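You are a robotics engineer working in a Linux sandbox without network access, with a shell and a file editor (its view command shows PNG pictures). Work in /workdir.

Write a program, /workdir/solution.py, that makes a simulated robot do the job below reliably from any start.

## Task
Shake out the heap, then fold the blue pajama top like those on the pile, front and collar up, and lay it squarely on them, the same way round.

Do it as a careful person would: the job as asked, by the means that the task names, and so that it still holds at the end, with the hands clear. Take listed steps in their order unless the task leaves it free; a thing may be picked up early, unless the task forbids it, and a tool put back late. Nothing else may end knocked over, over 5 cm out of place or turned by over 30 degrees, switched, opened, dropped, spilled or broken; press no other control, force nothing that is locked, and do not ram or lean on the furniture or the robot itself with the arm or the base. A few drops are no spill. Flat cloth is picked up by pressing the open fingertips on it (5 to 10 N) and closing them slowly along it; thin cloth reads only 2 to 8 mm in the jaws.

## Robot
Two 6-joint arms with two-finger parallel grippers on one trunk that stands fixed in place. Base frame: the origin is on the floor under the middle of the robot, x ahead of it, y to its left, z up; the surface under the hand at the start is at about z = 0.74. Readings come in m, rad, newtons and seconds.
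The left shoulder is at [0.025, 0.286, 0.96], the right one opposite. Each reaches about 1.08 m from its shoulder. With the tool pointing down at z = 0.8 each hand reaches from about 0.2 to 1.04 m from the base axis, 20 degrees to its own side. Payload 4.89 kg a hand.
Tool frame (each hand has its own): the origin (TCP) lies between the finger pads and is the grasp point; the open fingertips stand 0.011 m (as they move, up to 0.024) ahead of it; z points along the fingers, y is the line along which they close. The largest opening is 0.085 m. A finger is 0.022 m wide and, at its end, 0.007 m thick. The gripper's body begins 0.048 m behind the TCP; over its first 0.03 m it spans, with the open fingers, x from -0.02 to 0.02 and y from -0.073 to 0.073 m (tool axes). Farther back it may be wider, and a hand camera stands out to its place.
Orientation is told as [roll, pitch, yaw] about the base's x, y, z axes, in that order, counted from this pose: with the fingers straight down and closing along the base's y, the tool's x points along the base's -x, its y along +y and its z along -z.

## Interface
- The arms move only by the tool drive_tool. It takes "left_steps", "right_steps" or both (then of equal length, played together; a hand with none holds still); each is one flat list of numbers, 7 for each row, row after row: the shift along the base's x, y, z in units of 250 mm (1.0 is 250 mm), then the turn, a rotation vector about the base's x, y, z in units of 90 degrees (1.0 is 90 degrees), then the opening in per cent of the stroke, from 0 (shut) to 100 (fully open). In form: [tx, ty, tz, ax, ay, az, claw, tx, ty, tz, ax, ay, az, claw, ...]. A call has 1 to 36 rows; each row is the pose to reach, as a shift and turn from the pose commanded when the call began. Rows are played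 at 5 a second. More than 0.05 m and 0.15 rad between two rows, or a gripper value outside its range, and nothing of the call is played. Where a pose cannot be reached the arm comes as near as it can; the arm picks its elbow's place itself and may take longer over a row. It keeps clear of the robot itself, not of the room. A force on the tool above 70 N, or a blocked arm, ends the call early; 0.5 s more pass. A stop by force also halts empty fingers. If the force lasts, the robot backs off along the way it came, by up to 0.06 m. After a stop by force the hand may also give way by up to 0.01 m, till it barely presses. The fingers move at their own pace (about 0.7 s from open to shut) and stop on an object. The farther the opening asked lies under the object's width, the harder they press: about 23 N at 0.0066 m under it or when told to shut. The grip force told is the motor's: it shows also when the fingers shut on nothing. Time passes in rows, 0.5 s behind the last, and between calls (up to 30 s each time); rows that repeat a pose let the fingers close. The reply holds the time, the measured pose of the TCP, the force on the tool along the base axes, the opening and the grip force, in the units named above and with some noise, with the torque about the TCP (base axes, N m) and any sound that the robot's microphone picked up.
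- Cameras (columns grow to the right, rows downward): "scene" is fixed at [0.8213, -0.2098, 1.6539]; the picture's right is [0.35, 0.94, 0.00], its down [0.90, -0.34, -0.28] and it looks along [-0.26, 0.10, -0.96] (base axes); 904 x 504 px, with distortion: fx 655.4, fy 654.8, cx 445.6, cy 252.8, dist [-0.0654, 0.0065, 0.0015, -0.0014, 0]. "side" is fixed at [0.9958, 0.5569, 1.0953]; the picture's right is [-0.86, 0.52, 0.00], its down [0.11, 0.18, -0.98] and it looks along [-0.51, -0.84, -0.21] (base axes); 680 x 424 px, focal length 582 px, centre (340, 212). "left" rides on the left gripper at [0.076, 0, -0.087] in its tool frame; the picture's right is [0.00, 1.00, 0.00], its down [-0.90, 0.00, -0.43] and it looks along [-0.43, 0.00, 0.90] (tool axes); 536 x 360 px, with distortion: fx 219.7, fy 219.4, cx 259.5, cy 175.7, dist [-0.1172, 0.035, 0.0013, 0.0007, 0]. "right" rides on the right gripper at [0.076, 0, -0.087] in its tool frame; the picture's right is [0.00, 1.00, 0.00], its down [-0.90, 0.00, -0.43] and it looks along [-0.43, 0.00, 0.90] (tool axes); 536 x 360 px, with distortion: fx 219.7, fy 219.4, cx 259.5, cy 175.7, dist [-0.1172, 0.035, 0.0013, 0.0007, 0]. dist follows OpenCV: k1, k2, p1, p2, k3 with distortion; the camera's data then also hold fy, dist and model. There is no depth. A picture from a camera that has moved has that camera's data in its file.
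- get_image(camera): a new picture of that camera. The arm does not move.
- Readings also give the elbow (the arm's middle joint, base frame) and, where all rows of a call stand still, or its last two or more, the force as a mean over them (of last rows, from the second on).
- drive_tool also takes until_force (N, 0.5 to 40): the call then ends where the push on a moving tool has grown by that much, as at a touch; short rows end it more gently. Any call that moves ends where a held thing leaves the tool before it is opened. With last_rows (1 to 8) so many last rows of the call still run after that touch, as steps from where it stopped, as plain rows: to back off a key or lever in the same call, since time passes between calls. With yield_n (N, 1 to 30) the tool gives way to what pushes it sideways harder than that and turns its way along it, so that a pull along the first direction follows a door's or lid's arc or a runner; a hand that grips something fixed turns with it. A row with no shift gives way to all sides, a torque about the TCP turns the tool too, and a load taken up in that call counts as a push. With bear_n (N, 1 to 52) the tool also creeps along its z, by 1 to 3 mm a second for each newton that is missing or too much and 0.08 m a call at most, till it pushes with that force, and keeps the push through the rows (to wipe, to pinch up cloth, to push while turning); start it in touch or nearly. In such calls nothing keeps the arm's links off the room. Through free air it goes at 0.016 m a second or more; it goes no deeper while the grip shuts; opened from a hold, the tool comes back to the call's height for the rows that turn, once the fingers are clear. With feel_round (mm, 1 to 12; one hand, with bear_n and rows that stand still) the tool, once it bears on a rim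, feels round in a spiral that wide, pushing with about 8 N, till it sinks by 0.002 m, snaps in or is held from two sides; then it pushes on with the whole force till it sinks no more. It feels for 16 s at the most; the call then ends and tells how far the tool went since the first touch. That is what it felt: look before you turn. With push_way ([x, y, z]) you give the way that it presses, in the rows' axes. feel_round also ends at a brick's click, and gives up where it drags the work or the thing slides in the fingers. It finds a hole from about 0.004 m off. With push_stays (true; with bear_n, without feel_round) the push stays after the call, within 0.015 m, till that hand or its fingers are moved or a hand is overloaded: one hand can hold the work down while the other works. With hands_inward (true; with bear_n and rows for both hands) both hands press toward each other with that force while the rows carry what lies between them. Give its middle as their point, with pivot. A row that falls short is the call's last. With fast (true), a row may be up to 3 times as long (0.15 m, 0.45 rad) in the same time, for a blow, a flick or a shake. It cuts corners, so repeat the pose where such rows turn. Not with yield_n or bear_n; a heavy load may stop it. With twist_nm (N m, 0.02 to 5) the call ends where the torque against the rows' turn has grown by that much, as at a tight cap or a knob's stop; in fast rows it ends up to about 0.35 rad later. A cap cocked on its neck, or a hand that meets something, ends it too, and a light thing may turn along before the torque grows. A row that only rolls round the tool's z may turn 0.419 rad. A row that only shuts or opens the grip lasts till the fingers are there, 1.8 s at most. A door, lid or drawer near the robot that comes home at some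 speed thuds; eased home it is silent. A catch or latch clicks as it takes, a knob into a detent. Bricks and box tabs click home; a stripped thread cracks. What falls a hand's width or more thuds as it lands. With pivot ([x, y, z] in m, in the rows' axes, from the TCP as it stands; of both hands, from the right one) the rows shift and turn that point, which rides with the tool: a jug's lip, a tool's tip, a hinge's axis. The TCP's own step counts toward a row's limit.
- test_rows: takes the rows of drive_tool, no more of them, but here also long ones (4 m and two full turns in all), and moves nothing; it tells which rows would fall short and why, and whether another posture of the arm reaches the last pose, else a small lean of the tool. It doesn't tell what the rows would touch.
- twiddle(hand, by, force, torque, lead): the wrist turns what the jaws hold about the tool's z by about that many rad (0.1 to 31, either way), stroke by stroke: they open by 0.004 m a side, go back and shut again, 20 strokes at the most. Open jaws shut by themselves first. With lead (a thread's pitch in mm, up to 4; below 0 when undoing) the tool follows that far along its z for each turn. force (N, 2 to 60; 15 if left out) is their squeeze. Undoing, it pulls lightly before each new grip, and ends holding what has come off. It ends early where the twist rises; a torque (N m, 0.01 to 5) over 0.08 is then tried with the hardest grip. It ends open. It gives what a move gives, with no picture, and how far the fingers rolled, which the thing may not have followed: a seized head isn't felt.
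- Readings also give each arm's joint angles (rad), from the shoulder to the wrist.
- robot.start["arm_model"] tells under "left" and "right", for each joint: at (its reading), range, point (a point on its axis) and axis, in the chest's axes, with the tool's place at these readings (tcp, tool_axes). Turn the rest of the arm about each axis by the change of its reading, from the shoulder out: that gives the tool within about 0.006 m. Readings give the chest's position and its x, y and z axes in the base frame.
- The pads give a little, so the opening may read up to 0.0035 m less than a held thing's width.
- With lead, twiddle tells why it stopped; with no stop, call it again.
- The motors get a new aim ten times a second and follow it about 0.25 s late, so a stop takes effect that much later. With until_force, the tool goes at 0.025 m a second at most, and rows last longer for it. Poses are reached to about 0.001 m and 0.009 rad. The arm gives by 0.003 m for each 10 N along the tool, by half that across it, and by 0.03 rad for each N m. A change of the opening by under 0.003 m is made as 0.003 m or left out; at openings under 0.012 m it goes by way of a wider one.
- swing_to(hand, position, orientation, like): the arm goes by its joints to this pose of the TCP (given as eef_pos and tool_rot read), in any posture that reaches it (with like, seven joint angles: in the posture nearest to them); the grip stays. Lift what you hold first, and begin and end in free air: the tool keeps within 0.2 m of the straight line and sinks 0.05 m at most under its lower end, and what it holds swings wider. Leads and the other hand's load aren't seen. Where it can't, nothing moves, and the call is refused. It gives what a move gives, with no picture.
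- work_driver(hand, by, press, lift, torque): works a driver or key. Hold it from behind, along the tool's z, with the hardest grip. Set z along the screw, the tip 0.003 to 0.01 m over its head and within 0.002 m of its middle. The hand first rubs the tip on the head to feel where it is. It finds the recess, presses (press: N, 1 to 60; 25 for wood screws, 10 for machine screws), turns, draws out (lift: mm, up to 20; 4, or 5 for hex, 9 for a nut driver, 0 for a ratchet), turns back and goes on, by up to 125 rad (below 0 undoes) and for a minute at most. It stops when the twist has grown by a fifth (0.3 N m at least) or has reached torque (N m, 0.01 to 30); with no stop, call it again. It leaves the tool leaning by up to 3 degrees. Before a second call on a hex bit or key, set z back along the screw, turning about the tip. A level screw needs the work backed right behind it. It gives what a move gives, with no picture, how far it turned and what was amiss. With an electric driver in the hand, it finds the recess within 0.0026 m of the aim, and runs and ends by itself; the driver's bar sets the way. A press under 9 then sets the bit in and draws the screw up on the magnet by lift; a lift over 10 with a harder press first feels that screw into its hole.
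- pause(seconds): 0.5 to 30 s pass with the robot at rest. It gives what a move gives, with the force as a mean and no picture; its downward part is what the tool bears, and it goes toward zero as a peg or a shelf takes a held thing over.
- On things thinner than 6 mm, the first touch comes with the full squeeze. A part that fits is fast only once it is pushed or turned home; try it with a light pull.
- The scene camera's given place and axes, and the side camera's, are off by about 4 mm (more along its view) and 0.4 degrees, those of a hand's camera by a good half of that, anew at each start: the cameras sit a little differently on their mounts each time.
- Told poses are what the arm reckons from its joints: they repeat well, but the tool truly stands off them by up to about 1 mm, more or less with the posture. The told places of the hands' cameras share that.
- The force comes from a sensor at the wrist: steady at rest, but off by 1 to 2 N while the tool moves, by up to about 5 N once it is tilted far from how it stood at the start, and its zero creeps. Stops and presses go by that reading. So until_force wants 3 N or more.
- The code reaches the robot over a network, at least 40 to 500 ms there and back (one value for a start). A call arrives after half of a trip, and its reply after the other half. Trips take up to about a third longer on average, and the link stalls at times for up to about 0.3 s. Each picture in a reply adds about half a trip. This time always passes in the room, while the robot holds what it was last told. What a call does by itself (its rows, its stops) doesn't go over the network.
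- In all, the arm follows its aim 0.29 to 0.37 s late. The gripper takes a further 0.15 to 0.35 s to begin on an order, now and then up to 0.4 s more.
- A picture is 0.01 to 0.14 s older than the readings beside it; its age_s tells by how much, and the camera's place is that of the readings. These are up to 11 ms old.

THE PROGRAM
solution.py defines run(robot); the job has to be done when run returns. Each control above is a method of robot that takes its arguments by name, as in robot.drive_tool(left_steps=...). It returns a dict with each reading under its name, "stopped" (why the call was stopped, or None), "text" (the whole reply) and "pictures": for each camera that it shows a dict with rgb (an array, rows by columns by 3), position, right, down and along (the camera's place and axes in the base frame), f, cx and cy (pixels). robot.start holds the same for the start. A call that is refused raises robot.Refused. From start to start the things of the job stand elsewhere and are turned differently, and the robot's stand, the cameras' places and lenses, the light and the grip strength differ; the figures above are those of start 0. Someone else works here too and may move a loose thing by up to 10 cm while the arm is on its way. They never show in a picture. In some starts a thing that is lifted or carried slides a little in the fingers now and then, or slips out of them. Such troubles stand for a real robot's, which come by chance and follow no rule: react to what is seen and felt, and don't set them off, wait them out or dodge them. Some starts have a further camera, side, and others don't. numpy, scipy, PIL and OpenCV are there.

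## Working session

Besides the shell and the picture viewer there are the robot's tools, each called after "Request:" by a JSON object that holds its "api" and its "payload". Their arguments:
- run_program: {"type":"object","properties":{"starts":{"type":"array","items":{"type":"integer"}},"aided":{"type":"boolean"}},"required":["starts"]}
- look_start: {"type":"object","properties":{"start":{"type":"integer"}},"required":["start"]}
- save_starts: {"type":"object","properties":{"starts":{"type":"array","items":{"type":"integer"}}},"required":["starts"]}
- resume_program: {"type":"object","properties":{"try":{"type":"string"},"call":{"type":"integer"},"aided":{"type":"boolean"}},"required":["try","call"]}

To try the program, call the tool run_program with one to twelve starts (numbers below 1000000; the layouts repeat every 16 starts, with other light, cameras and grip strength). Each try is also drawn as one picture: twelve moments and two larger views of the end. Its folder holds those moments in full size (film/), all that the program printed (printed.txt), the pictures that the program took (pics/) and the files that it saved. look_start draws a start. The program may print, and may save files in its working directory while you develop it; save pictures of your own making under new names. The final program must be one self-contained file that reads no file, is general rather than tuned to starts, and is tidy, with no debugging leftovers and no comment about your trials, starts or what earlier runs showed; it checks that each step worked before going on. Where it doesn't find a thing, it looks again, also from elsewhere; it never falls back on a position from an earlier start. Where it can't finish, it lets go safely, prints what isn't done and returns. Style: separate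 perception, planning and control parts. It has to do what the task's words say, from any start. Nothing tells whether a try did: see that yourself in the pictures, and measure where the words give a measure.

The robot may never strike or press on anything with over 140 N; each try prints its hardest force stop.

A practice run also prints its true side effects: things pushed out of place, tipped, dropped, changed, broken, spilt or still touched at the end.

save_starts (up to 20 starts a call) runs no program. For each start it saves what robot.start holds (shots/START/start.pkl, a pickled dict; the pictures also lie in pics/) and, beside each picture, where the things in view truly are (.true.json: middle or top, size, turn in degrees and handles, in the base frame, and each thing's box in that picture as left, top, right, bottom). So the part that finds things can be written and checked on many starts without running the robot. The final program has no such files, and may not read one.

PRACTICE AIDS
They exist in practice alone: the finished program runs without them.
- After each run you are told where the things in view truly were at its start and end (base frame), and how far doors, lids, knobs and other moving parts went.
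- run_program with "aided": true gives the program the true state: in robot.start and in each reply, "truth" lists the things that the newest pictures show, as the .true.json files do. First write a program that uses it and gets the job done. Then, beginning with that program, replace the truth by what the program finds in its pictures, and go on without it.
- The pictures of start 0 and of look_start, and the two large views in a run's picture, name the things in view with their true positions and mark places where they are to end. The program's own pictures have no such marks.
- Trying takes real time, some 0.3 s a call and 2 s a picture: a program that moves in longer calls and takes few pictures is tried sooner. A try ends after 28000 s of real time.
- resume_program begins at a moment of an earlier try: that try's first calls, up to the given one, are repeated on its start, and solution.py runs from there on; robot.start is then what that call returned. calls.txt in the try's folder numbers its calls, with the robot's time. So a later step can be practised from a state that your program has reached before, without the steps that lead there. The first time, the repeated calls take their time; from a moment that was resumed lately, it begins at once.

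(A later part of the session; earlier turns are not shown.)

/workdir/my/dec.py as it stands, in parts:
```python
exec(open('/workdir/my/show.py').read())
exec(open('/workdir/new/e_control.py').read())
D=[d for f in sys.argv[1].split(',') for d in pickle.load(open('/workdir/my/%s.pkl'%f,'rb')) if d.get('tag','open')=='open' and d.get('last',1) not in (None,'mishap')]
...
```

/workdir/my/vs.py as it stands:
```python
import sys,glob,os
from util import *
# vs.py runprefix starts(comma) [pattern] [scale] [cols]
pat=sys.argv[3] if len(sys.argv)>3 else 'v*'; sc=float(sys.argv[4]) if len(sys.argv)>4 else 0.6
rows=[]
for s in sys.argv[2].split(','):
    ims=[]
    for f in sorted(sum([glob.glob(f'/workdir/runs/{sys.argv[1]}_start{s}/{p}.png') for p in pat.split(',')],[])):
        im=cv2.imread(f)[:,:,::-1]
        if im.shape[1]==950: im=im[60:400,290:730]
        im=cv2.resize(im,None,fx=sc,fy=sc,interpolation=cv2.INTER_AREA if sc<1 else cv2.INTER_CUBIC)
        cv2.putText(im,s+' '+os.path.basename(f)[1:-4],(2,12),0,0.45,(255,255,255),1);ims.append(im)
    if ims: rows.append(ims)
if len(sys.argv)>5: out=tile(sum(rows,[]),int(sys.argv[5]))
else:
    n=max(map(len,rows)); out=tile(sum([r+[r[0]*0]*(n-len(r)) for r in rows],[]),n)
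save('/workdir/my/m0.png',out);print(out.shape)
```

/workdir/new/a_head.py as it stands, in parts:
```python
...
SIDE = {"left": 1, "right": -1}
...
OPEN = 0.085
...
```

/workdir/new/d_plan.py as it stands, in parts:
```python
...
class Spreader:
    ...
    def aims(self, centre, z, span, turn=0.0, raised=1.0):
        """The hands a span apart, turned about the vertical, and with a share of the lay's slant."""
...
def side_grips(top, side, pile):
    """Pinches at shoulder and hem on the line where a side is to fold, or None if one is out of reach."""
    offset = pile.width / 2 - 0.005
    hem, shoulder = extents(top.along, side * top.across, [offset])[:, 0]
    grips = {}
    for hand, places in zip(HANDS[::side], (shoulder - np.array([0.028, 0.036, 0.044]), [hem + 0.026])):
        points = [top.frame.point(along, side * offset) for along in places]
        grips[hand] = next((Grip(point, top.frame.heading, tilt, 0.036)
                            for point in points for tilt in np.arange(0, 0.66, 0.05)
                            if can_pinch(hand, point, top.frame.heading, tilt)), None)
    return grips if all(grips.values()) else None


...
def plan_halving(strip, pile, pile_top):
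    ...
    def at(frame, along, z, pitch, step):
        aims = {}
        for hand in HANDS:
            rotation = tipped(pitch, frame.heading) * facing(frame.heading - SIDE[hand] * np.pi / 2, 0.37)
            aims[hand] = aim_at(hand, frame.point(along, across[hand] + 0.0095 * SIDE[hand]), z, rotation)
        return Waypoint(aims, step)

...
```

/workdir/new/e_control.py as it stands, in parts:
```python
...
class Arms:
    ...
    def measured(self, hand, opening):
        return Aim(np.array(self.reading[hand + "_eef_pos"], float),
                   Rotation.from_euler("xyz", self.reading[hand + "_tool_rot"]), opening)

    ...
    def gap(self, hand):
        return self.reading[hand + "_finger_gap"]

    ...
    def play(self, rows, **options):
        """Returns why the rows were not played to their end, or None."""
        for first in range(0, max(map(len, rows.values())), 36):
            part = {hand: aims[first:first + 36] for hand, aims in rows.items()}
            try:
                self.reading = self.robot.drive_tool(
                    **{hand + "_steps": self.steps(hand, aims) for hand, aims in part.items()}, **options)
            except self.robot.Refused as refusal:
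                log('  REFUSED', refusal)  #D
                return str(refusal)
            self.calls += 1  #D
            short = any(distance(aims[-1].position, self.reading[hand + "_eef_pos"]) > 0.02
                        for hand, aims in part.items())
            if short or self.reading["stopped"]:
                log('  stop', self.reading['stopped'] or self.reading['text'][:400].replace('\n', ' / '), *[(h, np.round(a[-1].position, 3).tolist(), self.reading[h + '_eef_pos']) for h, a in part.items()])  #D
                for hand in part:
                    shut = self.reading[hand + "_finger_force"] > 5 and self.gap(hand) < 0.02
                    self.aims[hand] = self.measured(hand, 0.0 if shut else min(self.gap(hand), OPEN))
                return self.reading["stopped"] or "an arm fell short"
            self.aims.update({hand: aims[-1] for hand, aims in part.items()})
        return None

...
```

```bash
cd /workdir; cut -c1-250 runs/017_start22/log.txt; cd my; python3 vs.py 017 22 'v*' 0.6 6
```

```text
  pinch ('right', [0.712, -0.266, 0.081, 0.0])
  pinched #4 t=215 l p[0.5998, 0.4506, 1.1003] F[0.0, -0.2, -0.3] gap 0.0851| r p[0.7127, -0.2661, 0.8144] F[-0.7, -0.2, 13.6] gap 0.0056|
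v01 pile #9 t=224 cpu 2 area 0.023 ([[0.79, 0.059, 0.741], [0.837, 0.07, 0.76], [0.832, -0.024, 0.766], [0.82, -0.021, 0.741]], [0.861, -0.004, 0.756], 0.17, 0.821) ('pink', [0.718, -0.26, 0.771], -85.0) ('gree', [0.727, -0.26, 0.75], -87.0)
  box [0.712, -0.266] 0.077 0.227 0.205
  drift left 0.002
v02 open #12 t=228 cpu 2 area 0.027 ([[0.79, 0.059, 0.741], [0.837, 0.07, 0.76], [0.832, -0.024, 0.766], [0.82, -0.021, 0.741]], [0.861, -0.004, 0.756], 0.17, 0.821)
  -> hang ['it is not spread with the collar away from the robot']
push -1.0 0.195 0.0 goal [0.727, -0.46] 0.077
v03 pile #17 t=241 cpu 2 area 0.032 ([[0.787, 0.057, 0.741], [0.83, 0.068, 0.763], [0.826, -0.033, 0.765], [0.817, -0.028, 0.741]], [0.856, -0.01, 0.754], 0.18, 0.815) ('pink', [0.73, -0.449, 0.771], -88.0) ('gree', [0.735, -0.45, 0.75], -90.0)
  box [0.723, -0.454] 0.026 0.227 0.202
  pinch ('left', [0.768, 0.088, -0.857, 0.0])
  pinched #18 t=246 l p[0.7682, 0.0845, 0.7715] F[-2.4, -2.2, 18.1] gap 0.0032| r p[0.5997, -0.4504, 1.0999] F[-0.5, 0.2, -1.1] gap 0.0851|
v04 trail #20 t=254 cpu 2 area 0.06 ([[0.745, 0.438, 0.755], [0.845, 0.327, 0.742], [0.777, 0.051, 0.741], [0.824, 0.166, 0.741]], [0.754, 0.036, 0.756], 0.3, 0.859)
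  chord 0.401
  pinch ('right', [0.71, 0.012, 1.086, 0.0])
  pinched #21 t=258 l p[0.7603, 0.3778, 0.8598] F[0.9, 0.5, -0.4] gap 0.0024| r p[0.711, 0.0121, 0.7671] F[-0.2, 0.1, 8.0] gap 0.0066|
v05 trail #23 t=266 cpu 2 area 0.061 ([[0.762, 0.093, 0.751], [0.771, -0.052, 0.742], [0.716, -0.348, 0.761], [0.798, -0.21, 0.741]], [0.789, -0.375, 0.875], 0.27, 0.911)
  chord 0.489
  pinch ('left', [0.763, 0.064, -1.419, 0.0])
  pinched #24 t=270 l p[0.7625, 0.0636, 0.7666] F[-1.0, -0.2, 8.6] gap 0.0077| r p[0.7601, -0.3781, 0.9204] F[-0.3, 0.3, 0.1] gap 0.0049|
  stop stopped in row 2 (left hand): the force on the tool changed by as much as was asked; the commanded pose now lies on the row's line, as far along as the tool got ('left', [0.81, 0.285, 1.24], [0.8092, 0.2652, 1.2396]) ('right', [0.81, -0.285, 1
  taut #26 t=276 l p[0.8092, 0.2652, 1.2396] F[0.3, -1.5, 0.0] gap 0.0066| r p[0.8101, -0.2649, 1.2399] F[-0.9, 2.5, -0.5] gap 0.0049|
  MISHAP the top slipped out of a hand
  drift left 0.002
v06 open #31 t=286 cpu 3 area 0.024 ([[0.841, -0.121, 0.742], [0.861, -0.126, 0.752], [0.807, -0.039, 0.779], [0.874, 0.012, 0.744]], [0.834, -0.054, 0.817], 0.14, 0.844)
  -> hang ['it is not spread with the collar away from the robot']
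  pinch ('right', [0.801, -0.129, 1.194, 0.0])
  pinched #32 t=293 l p[0.5995, 0.4486, 1.1003] F[0.5, 0.4, -0.1] gap 0.0851| r p[0.802, -0.1277, 0.7699] F[-3.1, 0.8, 13.5] gap 0.0056|
v07 trail #34 t=300 cpu 3 area 0.063 ([[0.742, -0.402, 0.784], [0.791, -0.398, 0.813], [0.881, -0.109, 0.746], [0.794, -0.102, 0.743]], [0.755, 0.055, 0.75], 0.32, 0.855)
  chord 0.443
  pinch ('left', [0.767, 0.035, -1.272, 0.0])
  pinched #35 t=304 l p[0.7679, 0.0322, 0.769] F[-1.2, 0.3, 13.4] gap 0.0056| r p[0.7604, -0.379, 0.8604] F[0.1, 0.2, 0.0] gap 0.0046|
v08 trail #37 t=312 cpu 3 area 0.073 ([[0.74, -0.041, 0.749], [0.809, -0.014, 0.755], [0.837, 0.326, 0.744], [0.778, 0.307, 0.741]], [0.747, 0.394, 0.901], 0.33, 0.909)
  chord 0.45
  pinch ('right', [0.749, -0.023, 1.174, 0.0])
  pinched #38 t=316 l p[0.7598, 0.3789, 0.9197] F[0.1, 0.5, -0.6] gap 0.0038| r p[0.7496, -0.0235, 0.7665] F[0.1, 0.4, 5.9] gap 0.0032|
  stop stopped in row 3 (left hand): the force on the tool changed by as much as was asked; the commanded pose now lies on the row's line, as far along as the tool got ('left', [0.81, 0.285, 1.24], [0.8096, 0.2507, 1.2394]) ('right', [0.81, -0.285, 1
  taut #40 t=322 l p[0.8096, 0.2507, 1.2394] F[0.2, -1.8, -0.2] gap 0.0038| r p[0.8098, -0.2526, 1.2396] F[-0.4, 2.3, -0.4] gap 0.0032|
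  lie 0.879 True [[0.83, -0.12], [0.86, 0.16], [0.86, 0.16], [0.61, -0.25]]
v09 open #44 t=332 cpu 4 area 0.112 ([[0.606, -0.249, 0.742], [0.825, -0.12, 0.742], [0.853, 0.27, 0.754], [0.756, 0.1, 0.741]], [0.599, 0.252, 0.754], 0.63, 0.77)
  -> ('side', True) ['it is not spread with the collar away from the robot']
  pinch ('left', [0.842, 0.17, -0.696, 0.0]) ('right', [0.615, -0.23, 1.073, 0.0])
  pinched #45 t=336 l p[0.8426, 0.1708, 0.7667] F[0.5, 1.1, 6.3] gap 0.0035| r p[0.6148, -0.2313, 0.7663] F[0.1, 0.2, 4.3] gap 0.0035|
  taut #47 t=341 l p[0.8094, 0.2524, 1.281] F[0.1, -0.5, -1.1] gap 0.0032| r p[0.8103, -0.1759, 1.1398] F[-0.1, 0.9, 0.0] gap 0.0035|
  drift left 0.002
  lie 0.776 True [[0.81, 0.26], [0.81, 0.26], [0.65, -0.2], [0.95, 0.04]]
v10 open #51 t=352 cpu 4 area 0.081 ([[0.653, -0.201, 0.746], [0.835, 0.077, 0.756], [0.646, 0.263, 0.741], [0.947, 0.056, 0.747]], [0.836, 0.227, 0.747], 0.48, 0.78)
  -> ('sleeves', False) ['it is not spread with the collar away from the robot']
  pinch ('left', [0.803, 0.24, 1.043, 0.0]) ('right', [0.656, -0.179, 1.227, 0.0])
  pinched #52 t=357 l p[0.8031, 0.2407, 0.7674] F[-0.5, 0.8, 6.7] gap 0.0053| r p[0.6565, -0.1796, 0.7643] F[-0.4, -0.5, 2.1] gap 0.0038|
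  stop stopped in row 2 (left hand): the force on the tool changed by as much as was asked; the commanded pose now lies on the row's line, as far along as the tool got ('left', [0.81, 0.26, 1.16], [0.8097, 0.2561, 1.161]) ('right', [0.81, -0.26, 1.16
  taut #54 t=362 l p[0.8097, 0.2561, 1.161] F[0.7, -2.3, -0.3] gap 0.0046| r p[0.8107, -0.2574, 1.1601] F[-0.5, 2.6, -0.2] gap 0.0038|
  lie 0.806 False [None, [1.02, 0.27], [1.02, 0.27], None]
v11 open #58 t=374 cpu 5 area 0.079 ([[1.01, -0.257, 0.742], [0.997, 0.058, 0.741], [0.776, 0.257, 0.741], [0.866, 0.081, 0.741]], [1.032, 0.247, 0.749], 0.45, 0.773)
  -> ('tips', True) ['it is not spread with the collar away from the robot']
  pinch ('left', [0.789, 0.24, -0.615, 0.0]) ('right', [1.004, -0.226, 1.21, 0.55])
  pinched #59 t=379 l p[0.7895, 0.2403, 0.7668] F[1.2, 0.8, 8.7] gap 0.0035| r p[1.0004, -0.2398, 0.7665] F[-0.8, 1.4, 3.3] gap 0.0049|
  taut #61 t=386 l p[0.81, 0.2849, 1.2403] F[0.2, -2.0, -0.2] gap 0.0035| r p[0.81, -0.2856, 1.2402] F[-0.8, 3.1, -1.2] gap 0.0046|
  lie 0.92 False [[0.62, -0.29], [0.91, -0.12], None, None]
v12 open #65 t=396 cpu 5 area 0.098 ([[0.624, -0.291, 0.746], [0.828, -0.035, 0.756], [0.616, 0.275, 0.744], [0.916, -0.111, 0.748]], [0.816, 0.155, 0.742], 0.56, 0.775)
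  -> ('side', True) ['it is not spread with the collar away from the robot']
  pinch ('left', [0.897, -0.11, -0.577, 0.4]) ('right', [0.627, -0.269, 1.18, 0.0])
  pinched #66 t=400 l p[0.8891, -0.1042, 0.769] F[0.9, -0.5, 5.4] gap 0.0049| r p[0.6267, -0.2697, 0.7643] F[-0.5, 0.4, 1.0] gap 0.0049|
  stop stopped in row 3 (right hand): the force on the tool changed by as much as was asked; the commanded pose now lies on the row's line, as far along as the tool got ('left', [0.81, 0.252, 1.281], [0.8099, 0.231, 1.2733]) ('right', [0.81, -0.175, 
  taut #68 t=407 l p[0.8099, 0.231, 1.2733] F[0.3, -2.3, -1.5] gap 0.0032| r p[0.8097, -0.1538, 1.1477] F[-0.2, 2.2, 0.7] gap 0.0046|
  drift right 0.002
  lie 0.904 True [[0.9, -0.19], [1.03, 0.09], [0.6, 0.23], [0.58, -0.13]]
v13 open #72 t=417 cpu 6 area 0.145 ([[0.575, -0.129, 0.755], [0.897, -0.188, 0.742], [0.964, 0.139, 0.741], [0.603, 0.25, 0.746]], [0.807, 0.259, 0.742], 0.81, 0.771)
  -> ('hem', True) ['it is not spread with the collar away from the robot']
  pinch ('left', [0.598, -0.121, -1.75, 0.0]) ('right', [0.882, -0.173, 1.391, 0.0])
  pinched #73 t=422 l p[0.5993, -0.1225, 0.767] F[2.0, 0.1, 6.5] gap 0.0035| r p[0.8823, -0.1725, 0.7665] F[-1.7, 0.4, 5.1] gap 0.0035|
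  stop stopped in row 2 (right hand): the force on the tool changed by as much as was asked; the commanded pose now lies on the row's line, as far along as the tool got ('left', [0.81, 0.165, 1.25], [0.8104, 0.1523, 1.2496]) ('right', [0.81, -0.165, 
  taut #75 t=427 l p[0.8104, 0.1523, 1.2496] F[0.2, -2.6, -0.5] gap 0.0035| r p[0.8096, -0.1508, 1.2512] F[-0.6, 3.6, -1.3] gap 0.0035|
  flat [0.565, 0.001] 0.093 collar [0.468, -0.0, -0.007, 0.298] motif [0.289, 0.009] 35.72 half 0.166 0.167
v14 flat #79 t=436 cpu 6 area 0.165 ([[0.558, 0.165, 0.707], [0.568, -0.154, 0.741], [0.951, -0.114, 0.741], [0.898, 0.292, 0.745]], [1.022, 0.045, 0.742], 0.91, 0.757)
  pinch ('left', [0.972, 0.136, 0.093, 0.25]) ('right', [0.596, 0.101, 0.093, 0.0])
  pinched #80 t=446 l p[0.9662, 0.1357, 0.7686] F[-0.5, -0.1, 4.6] gap 0.0046| r p[0.5962, 0.1009, 0.7664] F[-0.3, 0.2, 6.3] gap 0.0035|
  drift left 0.002
  drift right 0.002
v15 side #84 t=455 cpu 6 area 0.125 ([[0.553, 0.082, 0.717], [0.568, -0.119, 0.741], [0.947, -0.077, 0.741], [0.939, 0.065, 0.741]], [1.018, 0.089, 0.742], 0.7, 0.762)
  edge [94, 96, 95, 94, 93, 94, 93, 94, 93, 92, 91, 92, 91, 90, 92, 91, 90, 91, 90, 89, 90, 89, 90, 89, 88, 87, 88, 87, 86, 88, 87, 88, 89, 88, 89, 90, 89, 90, 91, 92, 93, 93, 93] collar [0.471, 0.004, -0.088, 0.001]
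  pinch ('right', [0.99, -0.017, 0.093, 0.55]) ('left', [0.588, -0.054, 0.093, 0.0])
  pinched #85 t=465 l p[0.5885, -0.0546, 0.7669] F[0.7, -0.9, 8.7] gap 0.0046| r p[0.978, -0.0165, 0.7685] F[-2.2, 0.9, 2.6] gap 0.0038|
v16 side #89 t=473 cpu 6 area 0.092 ([[0.563, 0.056, 0.712], [0.563, -0.036, 0.732], [0.925, 0.024, 0.754], [0.939, 0.04, 0.741]], [1.019, 0.044, 0.742], 0.52, 0.77)
  edge [-109, -108, -109, -108, -109, -108, -107, -108, -107, -106, -107, -106, -107, -106, -106, -105, -104, -105, -104, -105, -104, -105, -104, -103, -104, -105, -103, -104, -103, -104, -105, -104, -105, -106, -105, -106, -107, -108, -107, -108, -1
  strip [0.559, 0.004] 0.087 collar [0.471, -0.0, -0.016, 0.277] motif 34.24 
   R [-102, -101, -102, -103, -102, -101, -102, -101, -99, -100, -99, -100, -99, -98, -99, -97, -98, -97, -96, -97, -96, -97, -96, -96, -95, -96, -95, -96, -97, -96, -97, -95, -96, -97, -96, -97, -98, -98, -97, -98, -97, -98, -97] 
   L [95, 97, 98, 97, 98, 99, 98, 99, 99, 100, 99, 100, 99, 98, 97, 99, 98, 99, 98, 97, 98, 97, 96, 96, 97, 96, 95, 96, 95, 94, 95, 95, 96, 97, 98, 97, 98, 97, 99, 98, 97, 96, 95]
  drift right 0.002
v17 pile #91 t=476 cpu 7 area 0.07 ([[0.563, 0.056, 0.712], [0.563, -0.036, 0.732], [0.925, 0.024, 0.754], [0.939, 0.04, 0.741]], [1.019, 0.044, 0.742], 0.52, 0.77) ('pink', [0.73, -0.449, 0.771], -88.0) ('gree', [0.735, -0.45, 0.75], -90.0)
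  box [0.724, -0.454] 0.024 0.226 0.202
push 1.0 0.209 -0.024 goal [0.72, -0.245] 0.0
v18 pile #96 t=490 cpu 7 area 0.056 ([[0.563, 0.056, 0.712], [0.563, -0.036, 0.732], [0.925, 0.024, 0.754], [0.939, 0.04, 0.741]], [1.019, 0.044, 0.742], 0.52, 0.77) ('pink', [0.72, -0.253, 0.771], -86.0) ('gree', [0.729, -0.251, 0.75], -87.0)
  box [0.714, -0.259] 0.07 0.227 0.204
v19 strip #99 t=494 cpu 7 area 0.092 ([[0.563, 0.056, 0.712], [0.563, -0.036, 0.732], [0.925, 0.024, 0.754], [0.939, 0.04, 0.741]], [1.019, 0.044, 0.742], 0.52, 0.77)
  strip [0.559, 0.004] 0.086 collar [0.472, 0.004, -0.028, 0.271] motif 34.24 
   R [-103, -102, -102, -103, -102, -103, -102, -101, -100, -100, -99, -98, -99, -98, -99, -98, -98, -97, -96, -97, -96, -95, -96, -95, -95, -96, -97, -96, -95, -96, -96, -95, -96, -97, -98, -97, -98, -98, -97, -98, -97, -98, -97] 
   L [95, 98, 97, 98, 98, 99, 98, 99, 100, 100, 99, 100, 99, 98, 99, 98, 98, 99, 98, 97, 98, 97, 96, 97, 97, 96, 95, 94, 95, 94, 95, 95, 96, 97, 98, 97, 98, 97, 99, 98, 97, 96, 95]
  pinch ('left', [0.784, 0.098, -1.485, 0.1]) ('right', [0.797, -0.049, 1.657, 0.1])
  pinched #100 t=500 l p[0.7861, 0.1017, 0.7697] F[1.2, -0.4, 9.4] gap 0.0080| r p[0.7971, -0.0517, 0.7688] F[-0.5, 0.3, 6.5] gap 0.0077|
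v20 laid #105 t=518 cpu 7 area 0.048 ([[0.836, -0.209, 0.79], [0.835, -0.316, 0.788], [0.754, -0.258, 0.787], [0.754, -0.239, 0.792]], [0.825, -0.249, 0.788], 0.28, 0.817) ('pink', [0.72, -0.253, 0.771], -86.0) ('gree', [0.729, -0.251, 0.75], -87.0)
  packet beyond [-0.004, 0.001, -0.001, 0.004] sticks [0.004, 0.002, 0.002, 0.003] collar [0.119, -0.004, 0.019, 0.31] motif 31.04 fill 0.938 
   R [-98, -99, -102, -103, -102, -102, -103, -104, -105, -106, -109, -109, -112, -113, -114, -113, -111] 
   L [95, 99, 98, 99, 98, 99, 100, 102, 103, 104, 105, 106, 107, 107, 108, 107, 104]
RESULT []
push 0 0.046 0.0 goal [0.793, -0.613] 0.116
  drift right 0.002
v21 pile #112 t=528 cpu 7 area 0.048 ([[0.866, -0.198, 0.789], [0.869, -0.305, 0.787], [0.786, -0.25, 0.787], [0.785, -0.231, 0.792]], [0.856, -0.239, 0.789], 0.28, 0.816) ('pink', [0.752, -0.247, 0.771], -84.0) ('gree', [0.761, -0.242, 0.75], -85.0)
  box [0.747, -0.254] 0.083 0.239 0.223
push -1.0 0.362 0.033 goal [0.793, -0.613] 0.116
v22 pile #117 t=542 cpu 7 area 0.048 ([[0.9, -0.565, 0.789], [0.897, -0.672, 0.787], [0.817, -0.611, 0.787], [0.817, -0.592, 0.792]], [0.887, -0.605, 0.789], 0.28, 0.816) ('pink', [0.783, -0.603, 0.771], -87.0) ('gree', [0.791, -0.603, 0.75], -88.0)
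  box [0.778, -0.61] 0.0 0.24 0.22
  drift right 0.002
END [] 544.8
(816, 1512, 3)
```

View /workdir/my/m0.png

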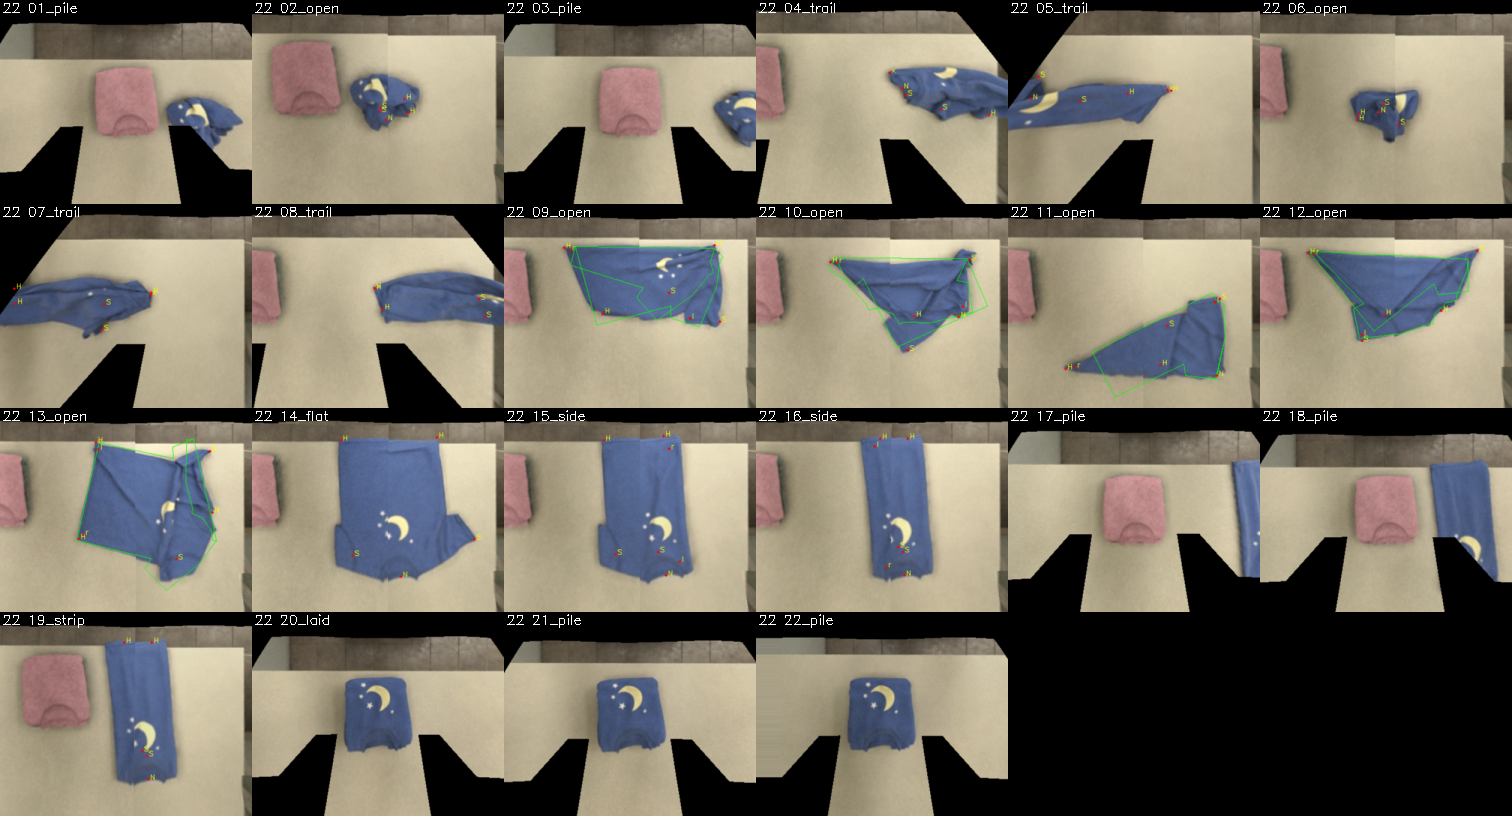

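```bash
cd /workdir; grep -B1 'slipped' runs/008_start{3,4,8}/log.txt | cut -c1-220; python3 - <<'E'
p='new/e_control.py'; s=open(p).read()
s=s.replace('''                    shut = self.reading[hand + "_finger_force"] > 5 and self.gap(hand) < 0.02
                    self.aims[hand] = self.measured(hand, 0.0 if shut else min(self.gap(hand), OPEN))
''','''                    gap = self.gap(hand)
                    self.aims[hand] = self.measured(hand, 0.0 if gap < 0.018 else min(gap, OPEN))
''')
open(p,'w').write(s)
p='new/d_plan.py'; s=open(p).read()
s=s.replace("offset = pile.width / 2 - 0.005","offset = pile.width / 2 - 0.006").replace("np.pi / 2, 0.37)","np.pi / 2, 0.41)").replace("0.0095 * SIDE","0.01 * SIDE")
open(p,'w').write(s)
E
my/build.sh; python3 my/dry.py ox 0 4 2>&1 | tail -42
```

```text
runs/008_start3/log.txt-  taut #39 t=133 l p[0.7592, 0.2481, 1.2002] F[0.1, -2.4, -0.3] gap 0.0044| r p[0.76, -0.2469, 1.1995] F[-1.4, 2.1, 0.6] gap 0.0008|
runs/008_start3/log.txt:  MISHAP the top slipped out of a hand
--
runs/008_start4/log.txt-  taut #85 t=285 l p[0.8135, 0.2087, 1.2109] F[-0.7, -2.4, -1.1] gap 0.0033| r p[0.8144, -0.2074, 1.2098] F[-0.2, 2.1, 0.0] gap 0.0037|
runs/008_start4/log.txt:  MISHAP the top slipped out of a hand
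--
runs/008_start8/log.txt-  taut #34 t=110 l p[0.8119, 0.2377, 1.2004] F[-0.3, -2.4, -1.2] gap 0.0040| r p[0.8116, -0.2384, 1.1996] F[-1.1, 2.4, -0.1] gap 0.0032|
runs/008_start8/log.txt:  MISHAP the top slipped out of a hand
1386 ../solution.py
== 0 0.518 [ 0.73589778 -0.62538171] (0.22833369672298431, 0.20301246643066406) 7.3
hang 30.300000000000004
0 1 ('hem', True, 0.0, [array([0.56, 0.14]), array([ 0.56, -0.15])]) 11 clear 0.29
0 0 ('side', False, 0.32, [array([0.87, 0.24]), array([0.56, 0.15])]) 13 clear 0.25
1.57 1 ('hem', True, 0.0, [array([ 0.63, -0.22]), array([ 0.92, -0.22])]) 12 clear 0.21
-1.57 1 ('hem', True, 0.0, [array([0.93, 0.22]), array([0.63, 0.22])]) 12 clear 0.21
1.57 0 ('sleeves', False, 0.0, [array([1.02, 0.09]), array([0.54, 0.09])]) 13 clear 0.21
3.14 1 ('sleeves', False, 0.0, [array([0.68, 0.24]), array([ 0.68, -0.24])]) 12 clear 0.37
3.14 0 ('sleeves', False, 0.0, [array([0.68, 0.24]), array([ 0.68, -0.24])]) 12 clear 0.37
0.6 1 ('sleeves', False, 0.0, [array([0.72, 0.25]), array([ 0.99, -0.15])]) 12 clear 0.33
2.4 1 ('side', True, 0.32, [array([ 0.54, -0.12]), array([ 0.84, -0.26])]) 13 clear 0.26
side 175.00000000000006 clear 0.22 [np.float64(0.3), np.float64(0.0)]
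side 185.10000000000008 clear 0.22 [np.float64(0.3), np.float64(0.0)]
   push [ 1.    0.38 -0.23] -> [ 0.704 -0.244] 0.0 lean 0.10
['it is not on the pile'] 220.2000000000002 clear 0.17
   push [-1.    0.38  0.23] -> [ 0.748 -0.624] 0.23 lean 0.10
end 233.4000000000002 6.992028287
== 4 0.5680000000000001 [ 0.77478915 -0.29127154] (0.22897467017173767, 0.20310799777507782) 7.1
   push [-1.    0.18  0.  ] -> [ 0.815 -0.465] 0.16 lean 0.10
hang 38.60000000000001
0 1 ('hem', True, 0.0, [array([0.61, 0.15]), array([ 0.61, -0.15])]) 10 clear 0.29
0 0 ('side', False, -0.32, [array([ 0.61, -0.15]), array([ 0.92, -0.24])]) 13 clear 0.25
1.57 1 ('hem', True, 0.0, [array([ 0.68, -0.22]), array([ 0.97, -0.22])]) 12 clear 0.22
-1.57 1 ('hem', True, 0.0, [array([0.98, 0.22]), array([0.68, 0.22])]) 12 clear 0.22
1.57 0 ('side', False, 0.32, [array([0.59, 0.09]), array([ 0.68, -0.22])]) 12 clear 0.32
3.14 1 ('sleeves', False, 0.0, [array([0.73, 0.24]), array([ 0.73, -0.24])]) 12 clear 0.37
3.14 0 ('sleeves', False, 0.0, [array([0.73, 0.24]), array([ 0.73, -0.24])]) 12 clear 0.37
0.6 1 ('sleeves', False, 0.0, [array([0.77, 0.25]), array([ 1.04, -0.15])]) 12 clear 0.37
2.4 1 ('side', True, 0.32, [array([ 0.59, -0.12]), array([ 0.89, -0.26])]) 13 clear 0.26
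side 182.3 clear 0.20 [np.float64(0.4), np.float64(0.0)]
side 192.20000000000002 clear 0.20 [np.float64(0.4), np.float64(0.0)]
   push [ 1.    0.22 -0.16] -> [ 0.797 -0.245] 0.0 lean 0.10
   push [2.   0.06 0.  ] -> [ 0.732 -0.245] 0.0 lean 0.00
['it is not on the pile'] 232.40000000000012 clear 0.17
   push [0.   0.05 0.  ] -> [ 0.785 -0.245] 0.0 lean 0.10
   push [-1.    0.05  0.16] -> [ 0.788 -0.292] 0.16 lean 0.10
end 249.30000000000018 13.03175799
```

Request:
{"api": "run_program", "payload": {"starts": [32,33,34,35,36,37,38,39,40,41,42,43]}}

```text
start 32: the program ran to its end; ended at 183 s after 71 calls; force stops 0; side effects: none; picture: runs/018_start32/film.png
truly, at the start (base frame, m): blue pajama top middle [0.736, -0.118, 0.772], its own corners (two of the hem, then the upper outer ends) [[0.676, -0.141, 0.741], [0.747, -0.114, 0.741], [0.851, -0.151, 0.741], [0.727, -0.201, 0.741]], the middle of its top edge [0.832, -0.187, 0.743], 18% lying open; folded pink pajama top middle [0.748, -0.623, 0.771], turned -77.0 degrees; folded green pajama top middle [0.751, -0.625, 0.75], turned -80.0 degrees
truly, at the end (base frame, m): blue pajama top middle [0.743, -0.619, 0.796], its own corners (two of the hem, then the upper outer ends) [[0.843, -0.517, 0.789], [0.842, -0.65, 0.794], [0.796, -0.601, 0.787], [0.772, -0.605, 0.786]], the middle of its top edge [0.86, -0.592, 0.784], 29% lying open; folded pink pajama top middle [0.753, -0.613, 0.771], turned -79.0 degrees; folded green pajama top middle [0.755, -0.608, 0.75], turned -82.0 degrees
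The top lies folded on the pile.

start 33: the program ran to its end; ended at 360 s after 134 calls; force stops 0; side effects: none; picture: runs/018_start33/film.png
truly, at the start (base frame, m): blue pajama top middle [0.737, -0.114, 0.772], its own corners (two of the hem, then the upper outer ends) [[0.674, -0.126, 0.741], [0.748, -0.113, 0.741], [0.843, -0.169, 0.741], [0.711, -0.194, 0.741]], the middle of its top edge [0.818, -0.201, 0.743], 18% lying open; folded pink pajama top middle [0.737, -0.596, 0.771], turned -72.0 degrees; folded green pajama top middle [0.74, -0.598, 0.75], turned -75.0 degrees
truly, at the end (base frame, m): blue pajama top middle [0.733, -0.594, 0.797], its own corners (two of the hem, then the upper outer ends) [[0.825, -0.548, 0.793], [0.843, -0.6, 0.789], [0.771, -0.58, 0.786], [0.769, -0.559, 0.786]], the middle of its top edge [0.849, -0.561, 0.783], 27% lying open; folded pink pajama top middle [0.741, -0.587, 0.771], turned -75.0 degrees; folded green pajama top middle [0.743, -0.584, 0.75], turned -77.0 degrees
Shaking out was cut short: the top slipped out of a hand
The top lies folded on the pile.

start 34: the program ran to its end; ended at 230 s after 88 calls; force stops 0; side effects: none; picture: runs/018_start34/film.png
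truly, at the start (base frame, m): blue pajama top middle [0.738, -0.111, 0.772], its own corners (two of the hem, then the upper outer ends) [[0.674, -0.112, 0.741], [0.749, -0.111, 0.741], [0.834, -0.183, 0.741], [0.7, -0.186, 0.741]], the middle of its top edge [0.803, -0.21, 0.743], 18% lying open; folded pink pajama top middle [0.762, -0.584, 0.771], turned -118.0 degrees; folded green pajama top middle [0.757, -0.586, 0.75], turned -120.0 degrees
truly, at the end (base frame, m): blue pajama top middle [0.739, -0.564, 0.794], its own corners (two of the hem, then the upper outer ends) [[0.865, -0.595, 0.788], [0.808, -0.659, 0.792], [0.801, -0.587, 0.796], [0.77, -0.569, 0.793]], the middle of its top edge [0.844, -0.618, 0.785], 29% lying open; folded pink pajama top middle [0.748, -0.568, 0.771], turned -120.0 degrees; folded green pajama top middle [0.75, -0.568, 0.75], turned -121.0 degrees
The top lies folded on the pile.

start 35: the program ran to its end; ended at 121 s after 47 calls; force stops 0; side effects: none; picture: runs/018_start35/film.png
truly, at the start (base frame, m): blue pajama top middle [0.74, -0.108, 0.772], its own corners (two of the hem, then the upper outer ends) [[0.677, -0.097, 0.741], [0.751, -0.111, 0.741], [0.821, -0.197, 0.741], [0.688, -0.174, 0.741]], the middle of its top edge [0.786, -0.218, 0.743], 18% lying open; folded pink pajama top middle [0.846, -0.528, 0.771], turned -79.0 degrees; folded green pajama top middle [0.848, -0.529, 0.75], turned -82.0 degrees
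truly, at the end (base frame, m): blue pajama top middle [0.794, -0.004, 0.747], its own corners (two of the hem, then the upper outer ends) [[0.539, 0.096, 0.742], [0.553, -0.143, 0.755], [0.951, -0.11, 0.755], [0.906, 0.018, 0.741]], the middle of its top edge [1.001, 0.026, 0.742], 69% lying open
Not done: the top is not shaken out, folded and laid on the pile; an arm is blocked

start 36: the program ran to its end; ended at 328 s after 117 calls; force stops 0; side effects: none; picture: runs/018_start36/film.png
truly, at the start (base frame, m): blue pajama top middle [0.808, 0.111, 0.772], its own corners (two of the hem, then the upper outer ends) [[0.846, 0.059, 0.741], [0.801, 0.12, 0.741], [0.81, 0.231, 0.741], [0.891, 0.123, 0.741]], the middle of its top edge [0.85, 0.222, 0.743], 18% lying open; folded pink pajama top middle [0.787, -0.29, 0.771], turned -81.0 degrees; folded green pajama top middle [0.79, -0.292, 0.75], turned -84.0 degrees
truly, at the end (base frame, m): blue pajama top middle [0.771, -0.279, 0.796], its own corners (two of the hem, then the upper outer ends) [[0.881, -0.154, 0.793], [0.879, -0.363, 0.785], [0.834, -0.289, 0.792], [0.816, -0.281, 0.788]], the middle of its top edge [0.895, -0.26, 0.783], 29% lying open; folded pink pajama top middle [0.78, -0.283, 0.771], turned -86.0 degrees; folded green pajama top middle [0.788, -0.278, 0.75], turned -86.0 degrees
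Shaking out was cut short: an arm fell short
Shaking out was cut short: an arm fell short
The top lies folded on the pile.

start 37: the program ran to its end; ended at 874 s after 294 calls; force stops 0; side effects: none; picture: runs/018_start37/film.png
truly, at the start (base frame, m): blue pajama top middle [0.76, -0.125, 0.77], its own corners (two of the hem, then the upper outer ends) [[0.797, -0.196, 0.742], [0.788, -0.113, 0.745], [0.831, -0.076, 0.741], [0.731, -0.225, 0.741]], the middle of its top edge [0.712, -0.035, 0.749], 17% lying open; folded pink pajama top middle [0.844, -0.563, 0.771], turned -95.0 degrees; folded green pajama top middle [0.841, -0.575, 0.75], turned -97.0 degrees
truly, at the end (base frame, m): blue pajama top middle [0.821, -0.556, 0.796], its own corners (two of the hem, then the upper outer ends) [[0.939, -0.519, 0.784], [0.909, -0.605, 0.799], [0.872, -0.578, 0.791], [0.884, -0.531, 0.787]], the middle of its top edge [0.939, -0.582, 0.783], 28% lying open; folded pink pajama top middle [0.834, -0.554, 0.771], turned -97.0 degrees
Folding was cut short: the chest is creased
The top will be folded again: something sticks out
Shaking out was cut short: the top slipped out of a hand
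The top lies folded on the pile.

start 38: the program ran to its end; ended at 410 s after 155 calls; force stops 0; side effects: none; picture: runs/018_start38/film.png
truly, at the start (base frame, m): blue pajama top middle [0.788, -0.279, 0.772], its own corners (two of the hem, then the upper outer ends) [[0.751, -0.331, 0.741], [0.795, -0.27, 0.741], [0.902, -0.242, 0.741], [0.826, -0.353, 0.741]], the middle of its top edge [0.907, -0.283, 0.743], 18% lying open; folded pink pajama top middle [0.798, -0.608, 0.771], turned -84.0 degrees; folded green pajama top middle [0.8, -0.612, 0.75], turned -86.0 degrees
truly, at the end (base frame, m): blue pajama top middle [0.778, -0.602, 0.796], its own corners (two of the hem, then the upper outer ends) [[0.885, -0.527, 0.797], [0.885, -0.649, 0.792], [0.824, -0.583, 0.786], [0.816, -0.593, 0.789]], the middle of its top edge [0.895, -0.598, 0.783], 28% lying open; folded pink pajama top middle [0.789, -0.599, 0.771], turned -88.0 degrees; folded green pajama top middle [0.797, -0.599, 0.75], turned -88.0 degrees
Shaking out was cut short: an arm fell short
Shaking out was cut short: an arm fell short
Shaking out was cut short: stopped in row 4 (left hand): the arm was blocked (arm near the other arm); the commanded pose is now the measured one
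The top lies folded on the pile.

start 39: the program ran to its end; ended at 206 s after 81 calls; force stops 0; side effects: none; picture: runs/018_start39/film.png
truly, at the start (base frame, m): blue pajama top middle [0.736, -0.025, 0.772], its own corners (two of the hem, then the upper outer ends) [[0.69, -0.069, 0.741], [0.745, -0.018, 0.741], [0.856, -0.013, 0.741], [0.759, -0.106, 0.741]], the middle of its top edge [0.852, -0.053, 0.743], 18% lying open; folded pink pajama top middle [0.848, -0.479, 0.771], turned -93.0 degrees; folded green pajama top middle [0.845, -0.491, 0.75], turned -96.0 degrees
truly, at the end (base frame, m): blue pajama top middle [0.831, -0.47, 0.795], its own corners (two of the hem, then the upper outer ends) [[0.942, -0.46, 0.788], [0.932, -0.533, 0.787], [0.882, -0.449, 0.803], [0.884, -0.412, 0.793]], the middle of its top edge [0.951, -0.49, 0.783], 28% lying open; folded pink pajama top middle [0.839, -0.468, 0.771], turned -96.0 degrees
The top lies folded on the pile.

start 40: the program ran to its end; ended at 907 s after 322 calls; force stops 0; side effects: none; picture: runs/018_start40/film.png
truly, at the start (base frame, m): blue pajama top middle [0.801, 0.035, 0.77], its own corners (two of the hem, then the upper outer ends) [[0.777, 0.112, 0.742], [0.771, 0.029, 0.745], [0.722, -0.001, 0.741], [0.847, 0.13, 0.741]], the middle of its top edge [0.833, -0.061, 0.749], 17% lying open
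truly, at the end (base frame, m): blue pajama top middle [0.869, -0.381, 0.797], its own corners (two of the hem, then the upper outer ends) [[0.96, -0.332, 0.8], [0.956, -0.427, 0.794], [0.935, -0.358, 0.8], [0.889, -0.348, 0.797]], the middle of its top edge [0.988, -0.361, 0.783], 28% lying open; folded pink pajama top middle [0.879, -0.38, 0.771], turned -81.0 degrees
The top will be folded again: something sticks out
Shaking out was cut short: a pinch came up empty
Shaking out was cut short: a pinch came up empty
The top lies folded on the pile.

start 41: the program ran to its end; ended at 247 s after 93 calls; force stops 0; side effects: none; picture: runs/018_start41/film.png
truly, at the start (base frame, m): blue pajama top middle [0.766, -0.104, 0.772], its own corners (two of the hem, then the upper outer ends) [[0.774, -0.041, 0.741], [0.764, -0.116, 0.741], [0.681, -0.19, 0.741], [0.697, -0.056, 0.741]], the middle of its top edge [0.659, -0.156, 0.743], 18% lying open; folded pink pajama top middle [0.797, -0.601, 0.771], turned -109.0 degrees; folded green pajama top middle [0.792, -0.607, 0.75], turned -112.0 degrees
truly, at the end (base frame, m): blue pajama top middle [0.785, -0.588, 0.795], its own corners (two of the hem, then the upper outer ends) [[0.92, -0.568, 0.786], [0.853, -0.676, 0.788], [0.819, -0.62, 0.788], [0.811, -0.603, 0.794]], the middle of its top edge [0.905, -0.623, 0.783], 29% lying open; folded pink pajama top middle [0.791, -0.593, 0.771], turned -111.0 degrees; folded green pajama top middle [0.794, -0.594, 0.75], turned -113.0 degrees
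Shaking out was cut short: a pinch came up empty
The top lies folded on the pile.

start 42: the program ran to its end; ended at 216 s after 84 calls; force stops 0; side effects: none; picture: runs/018_start42/film.png
truly, at the start (base frame, m): blue pajama top middle [0.748, -0.119, 0.77], its own corners (two of the hem, then the upper outer ends) [[0.678, -0.08, 0.742], [0.731, -0.144, 0.745], [0.716, -0.199, 0.741], [0.716, -0.019, 0.741]], the middle of its top edge [0.838, -0.166, 0.749], 18% lying open; folded pink pajama top middle [0.786, -0.621, 0.771], turned -88.0 degrees
truly, at the end (base frame, m): blue pajama top middle [0.772, -0.616, 0.796], its own corners (two of the hem, then the upper outer ends) [[0.882, -0.547, 0.783], [0.853, -0.657, 0.8], [0.832, -0.616, 0.79], [0.81, -0.585, 0.788]], the middle of its top edge [0.893, -0.631, 0.783], 29% lying open; folded pink pajama top middle [0.784, -0.613, 0.771], turned -92.0 degrees
The top lies folded on the pile.

start 43: the program ran to its end; ended at 368 s after 140 calls; force stops 0; side effects: none; picture: runs/018_start43/film.png
truly, at the start (base frame, m): blue pajama top middle [0.757, -0.139, 0.772], its own corners (two of the hem, then the upper outer ends) [[0.791, -0.193, 0.741], [0.751, -0.129, 0.741], [0.767, -0.019, 0.741], [0.84, -0.132, 0.741]], the middle of its top edge [0.806, -0.031, 0.743], 18% lying open; folded pink pajama top middle [0.789, -0.543, 0.771], turned -97.0 degrees; folded green pajama top middle [0.786, -0.557, 0.75], turned -99.0 degrees
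truly, at the end (base frame, m): blue pajama top middle [0.771, -0.531, 0.797], its own corners (two of the hem, then the upper outer ends) [[0.877, -0.502, 0.796], [0.866, -0.61, 0.786], [0.824, -0.547, 0.795], [0.81, -0.527, 0.797]], the middle of its top edge [0.888, -0.553, 0.785], 28% lying open; folded pink pajama top middle [0.78, -0.531, 0.771], turned -99.0 degrees; folded green pajama top middle [0.784, -0.541, 0.75], turned -99.0 degrees
Folding was cut short: the chest is creased
The top lies folded on the pile.
```

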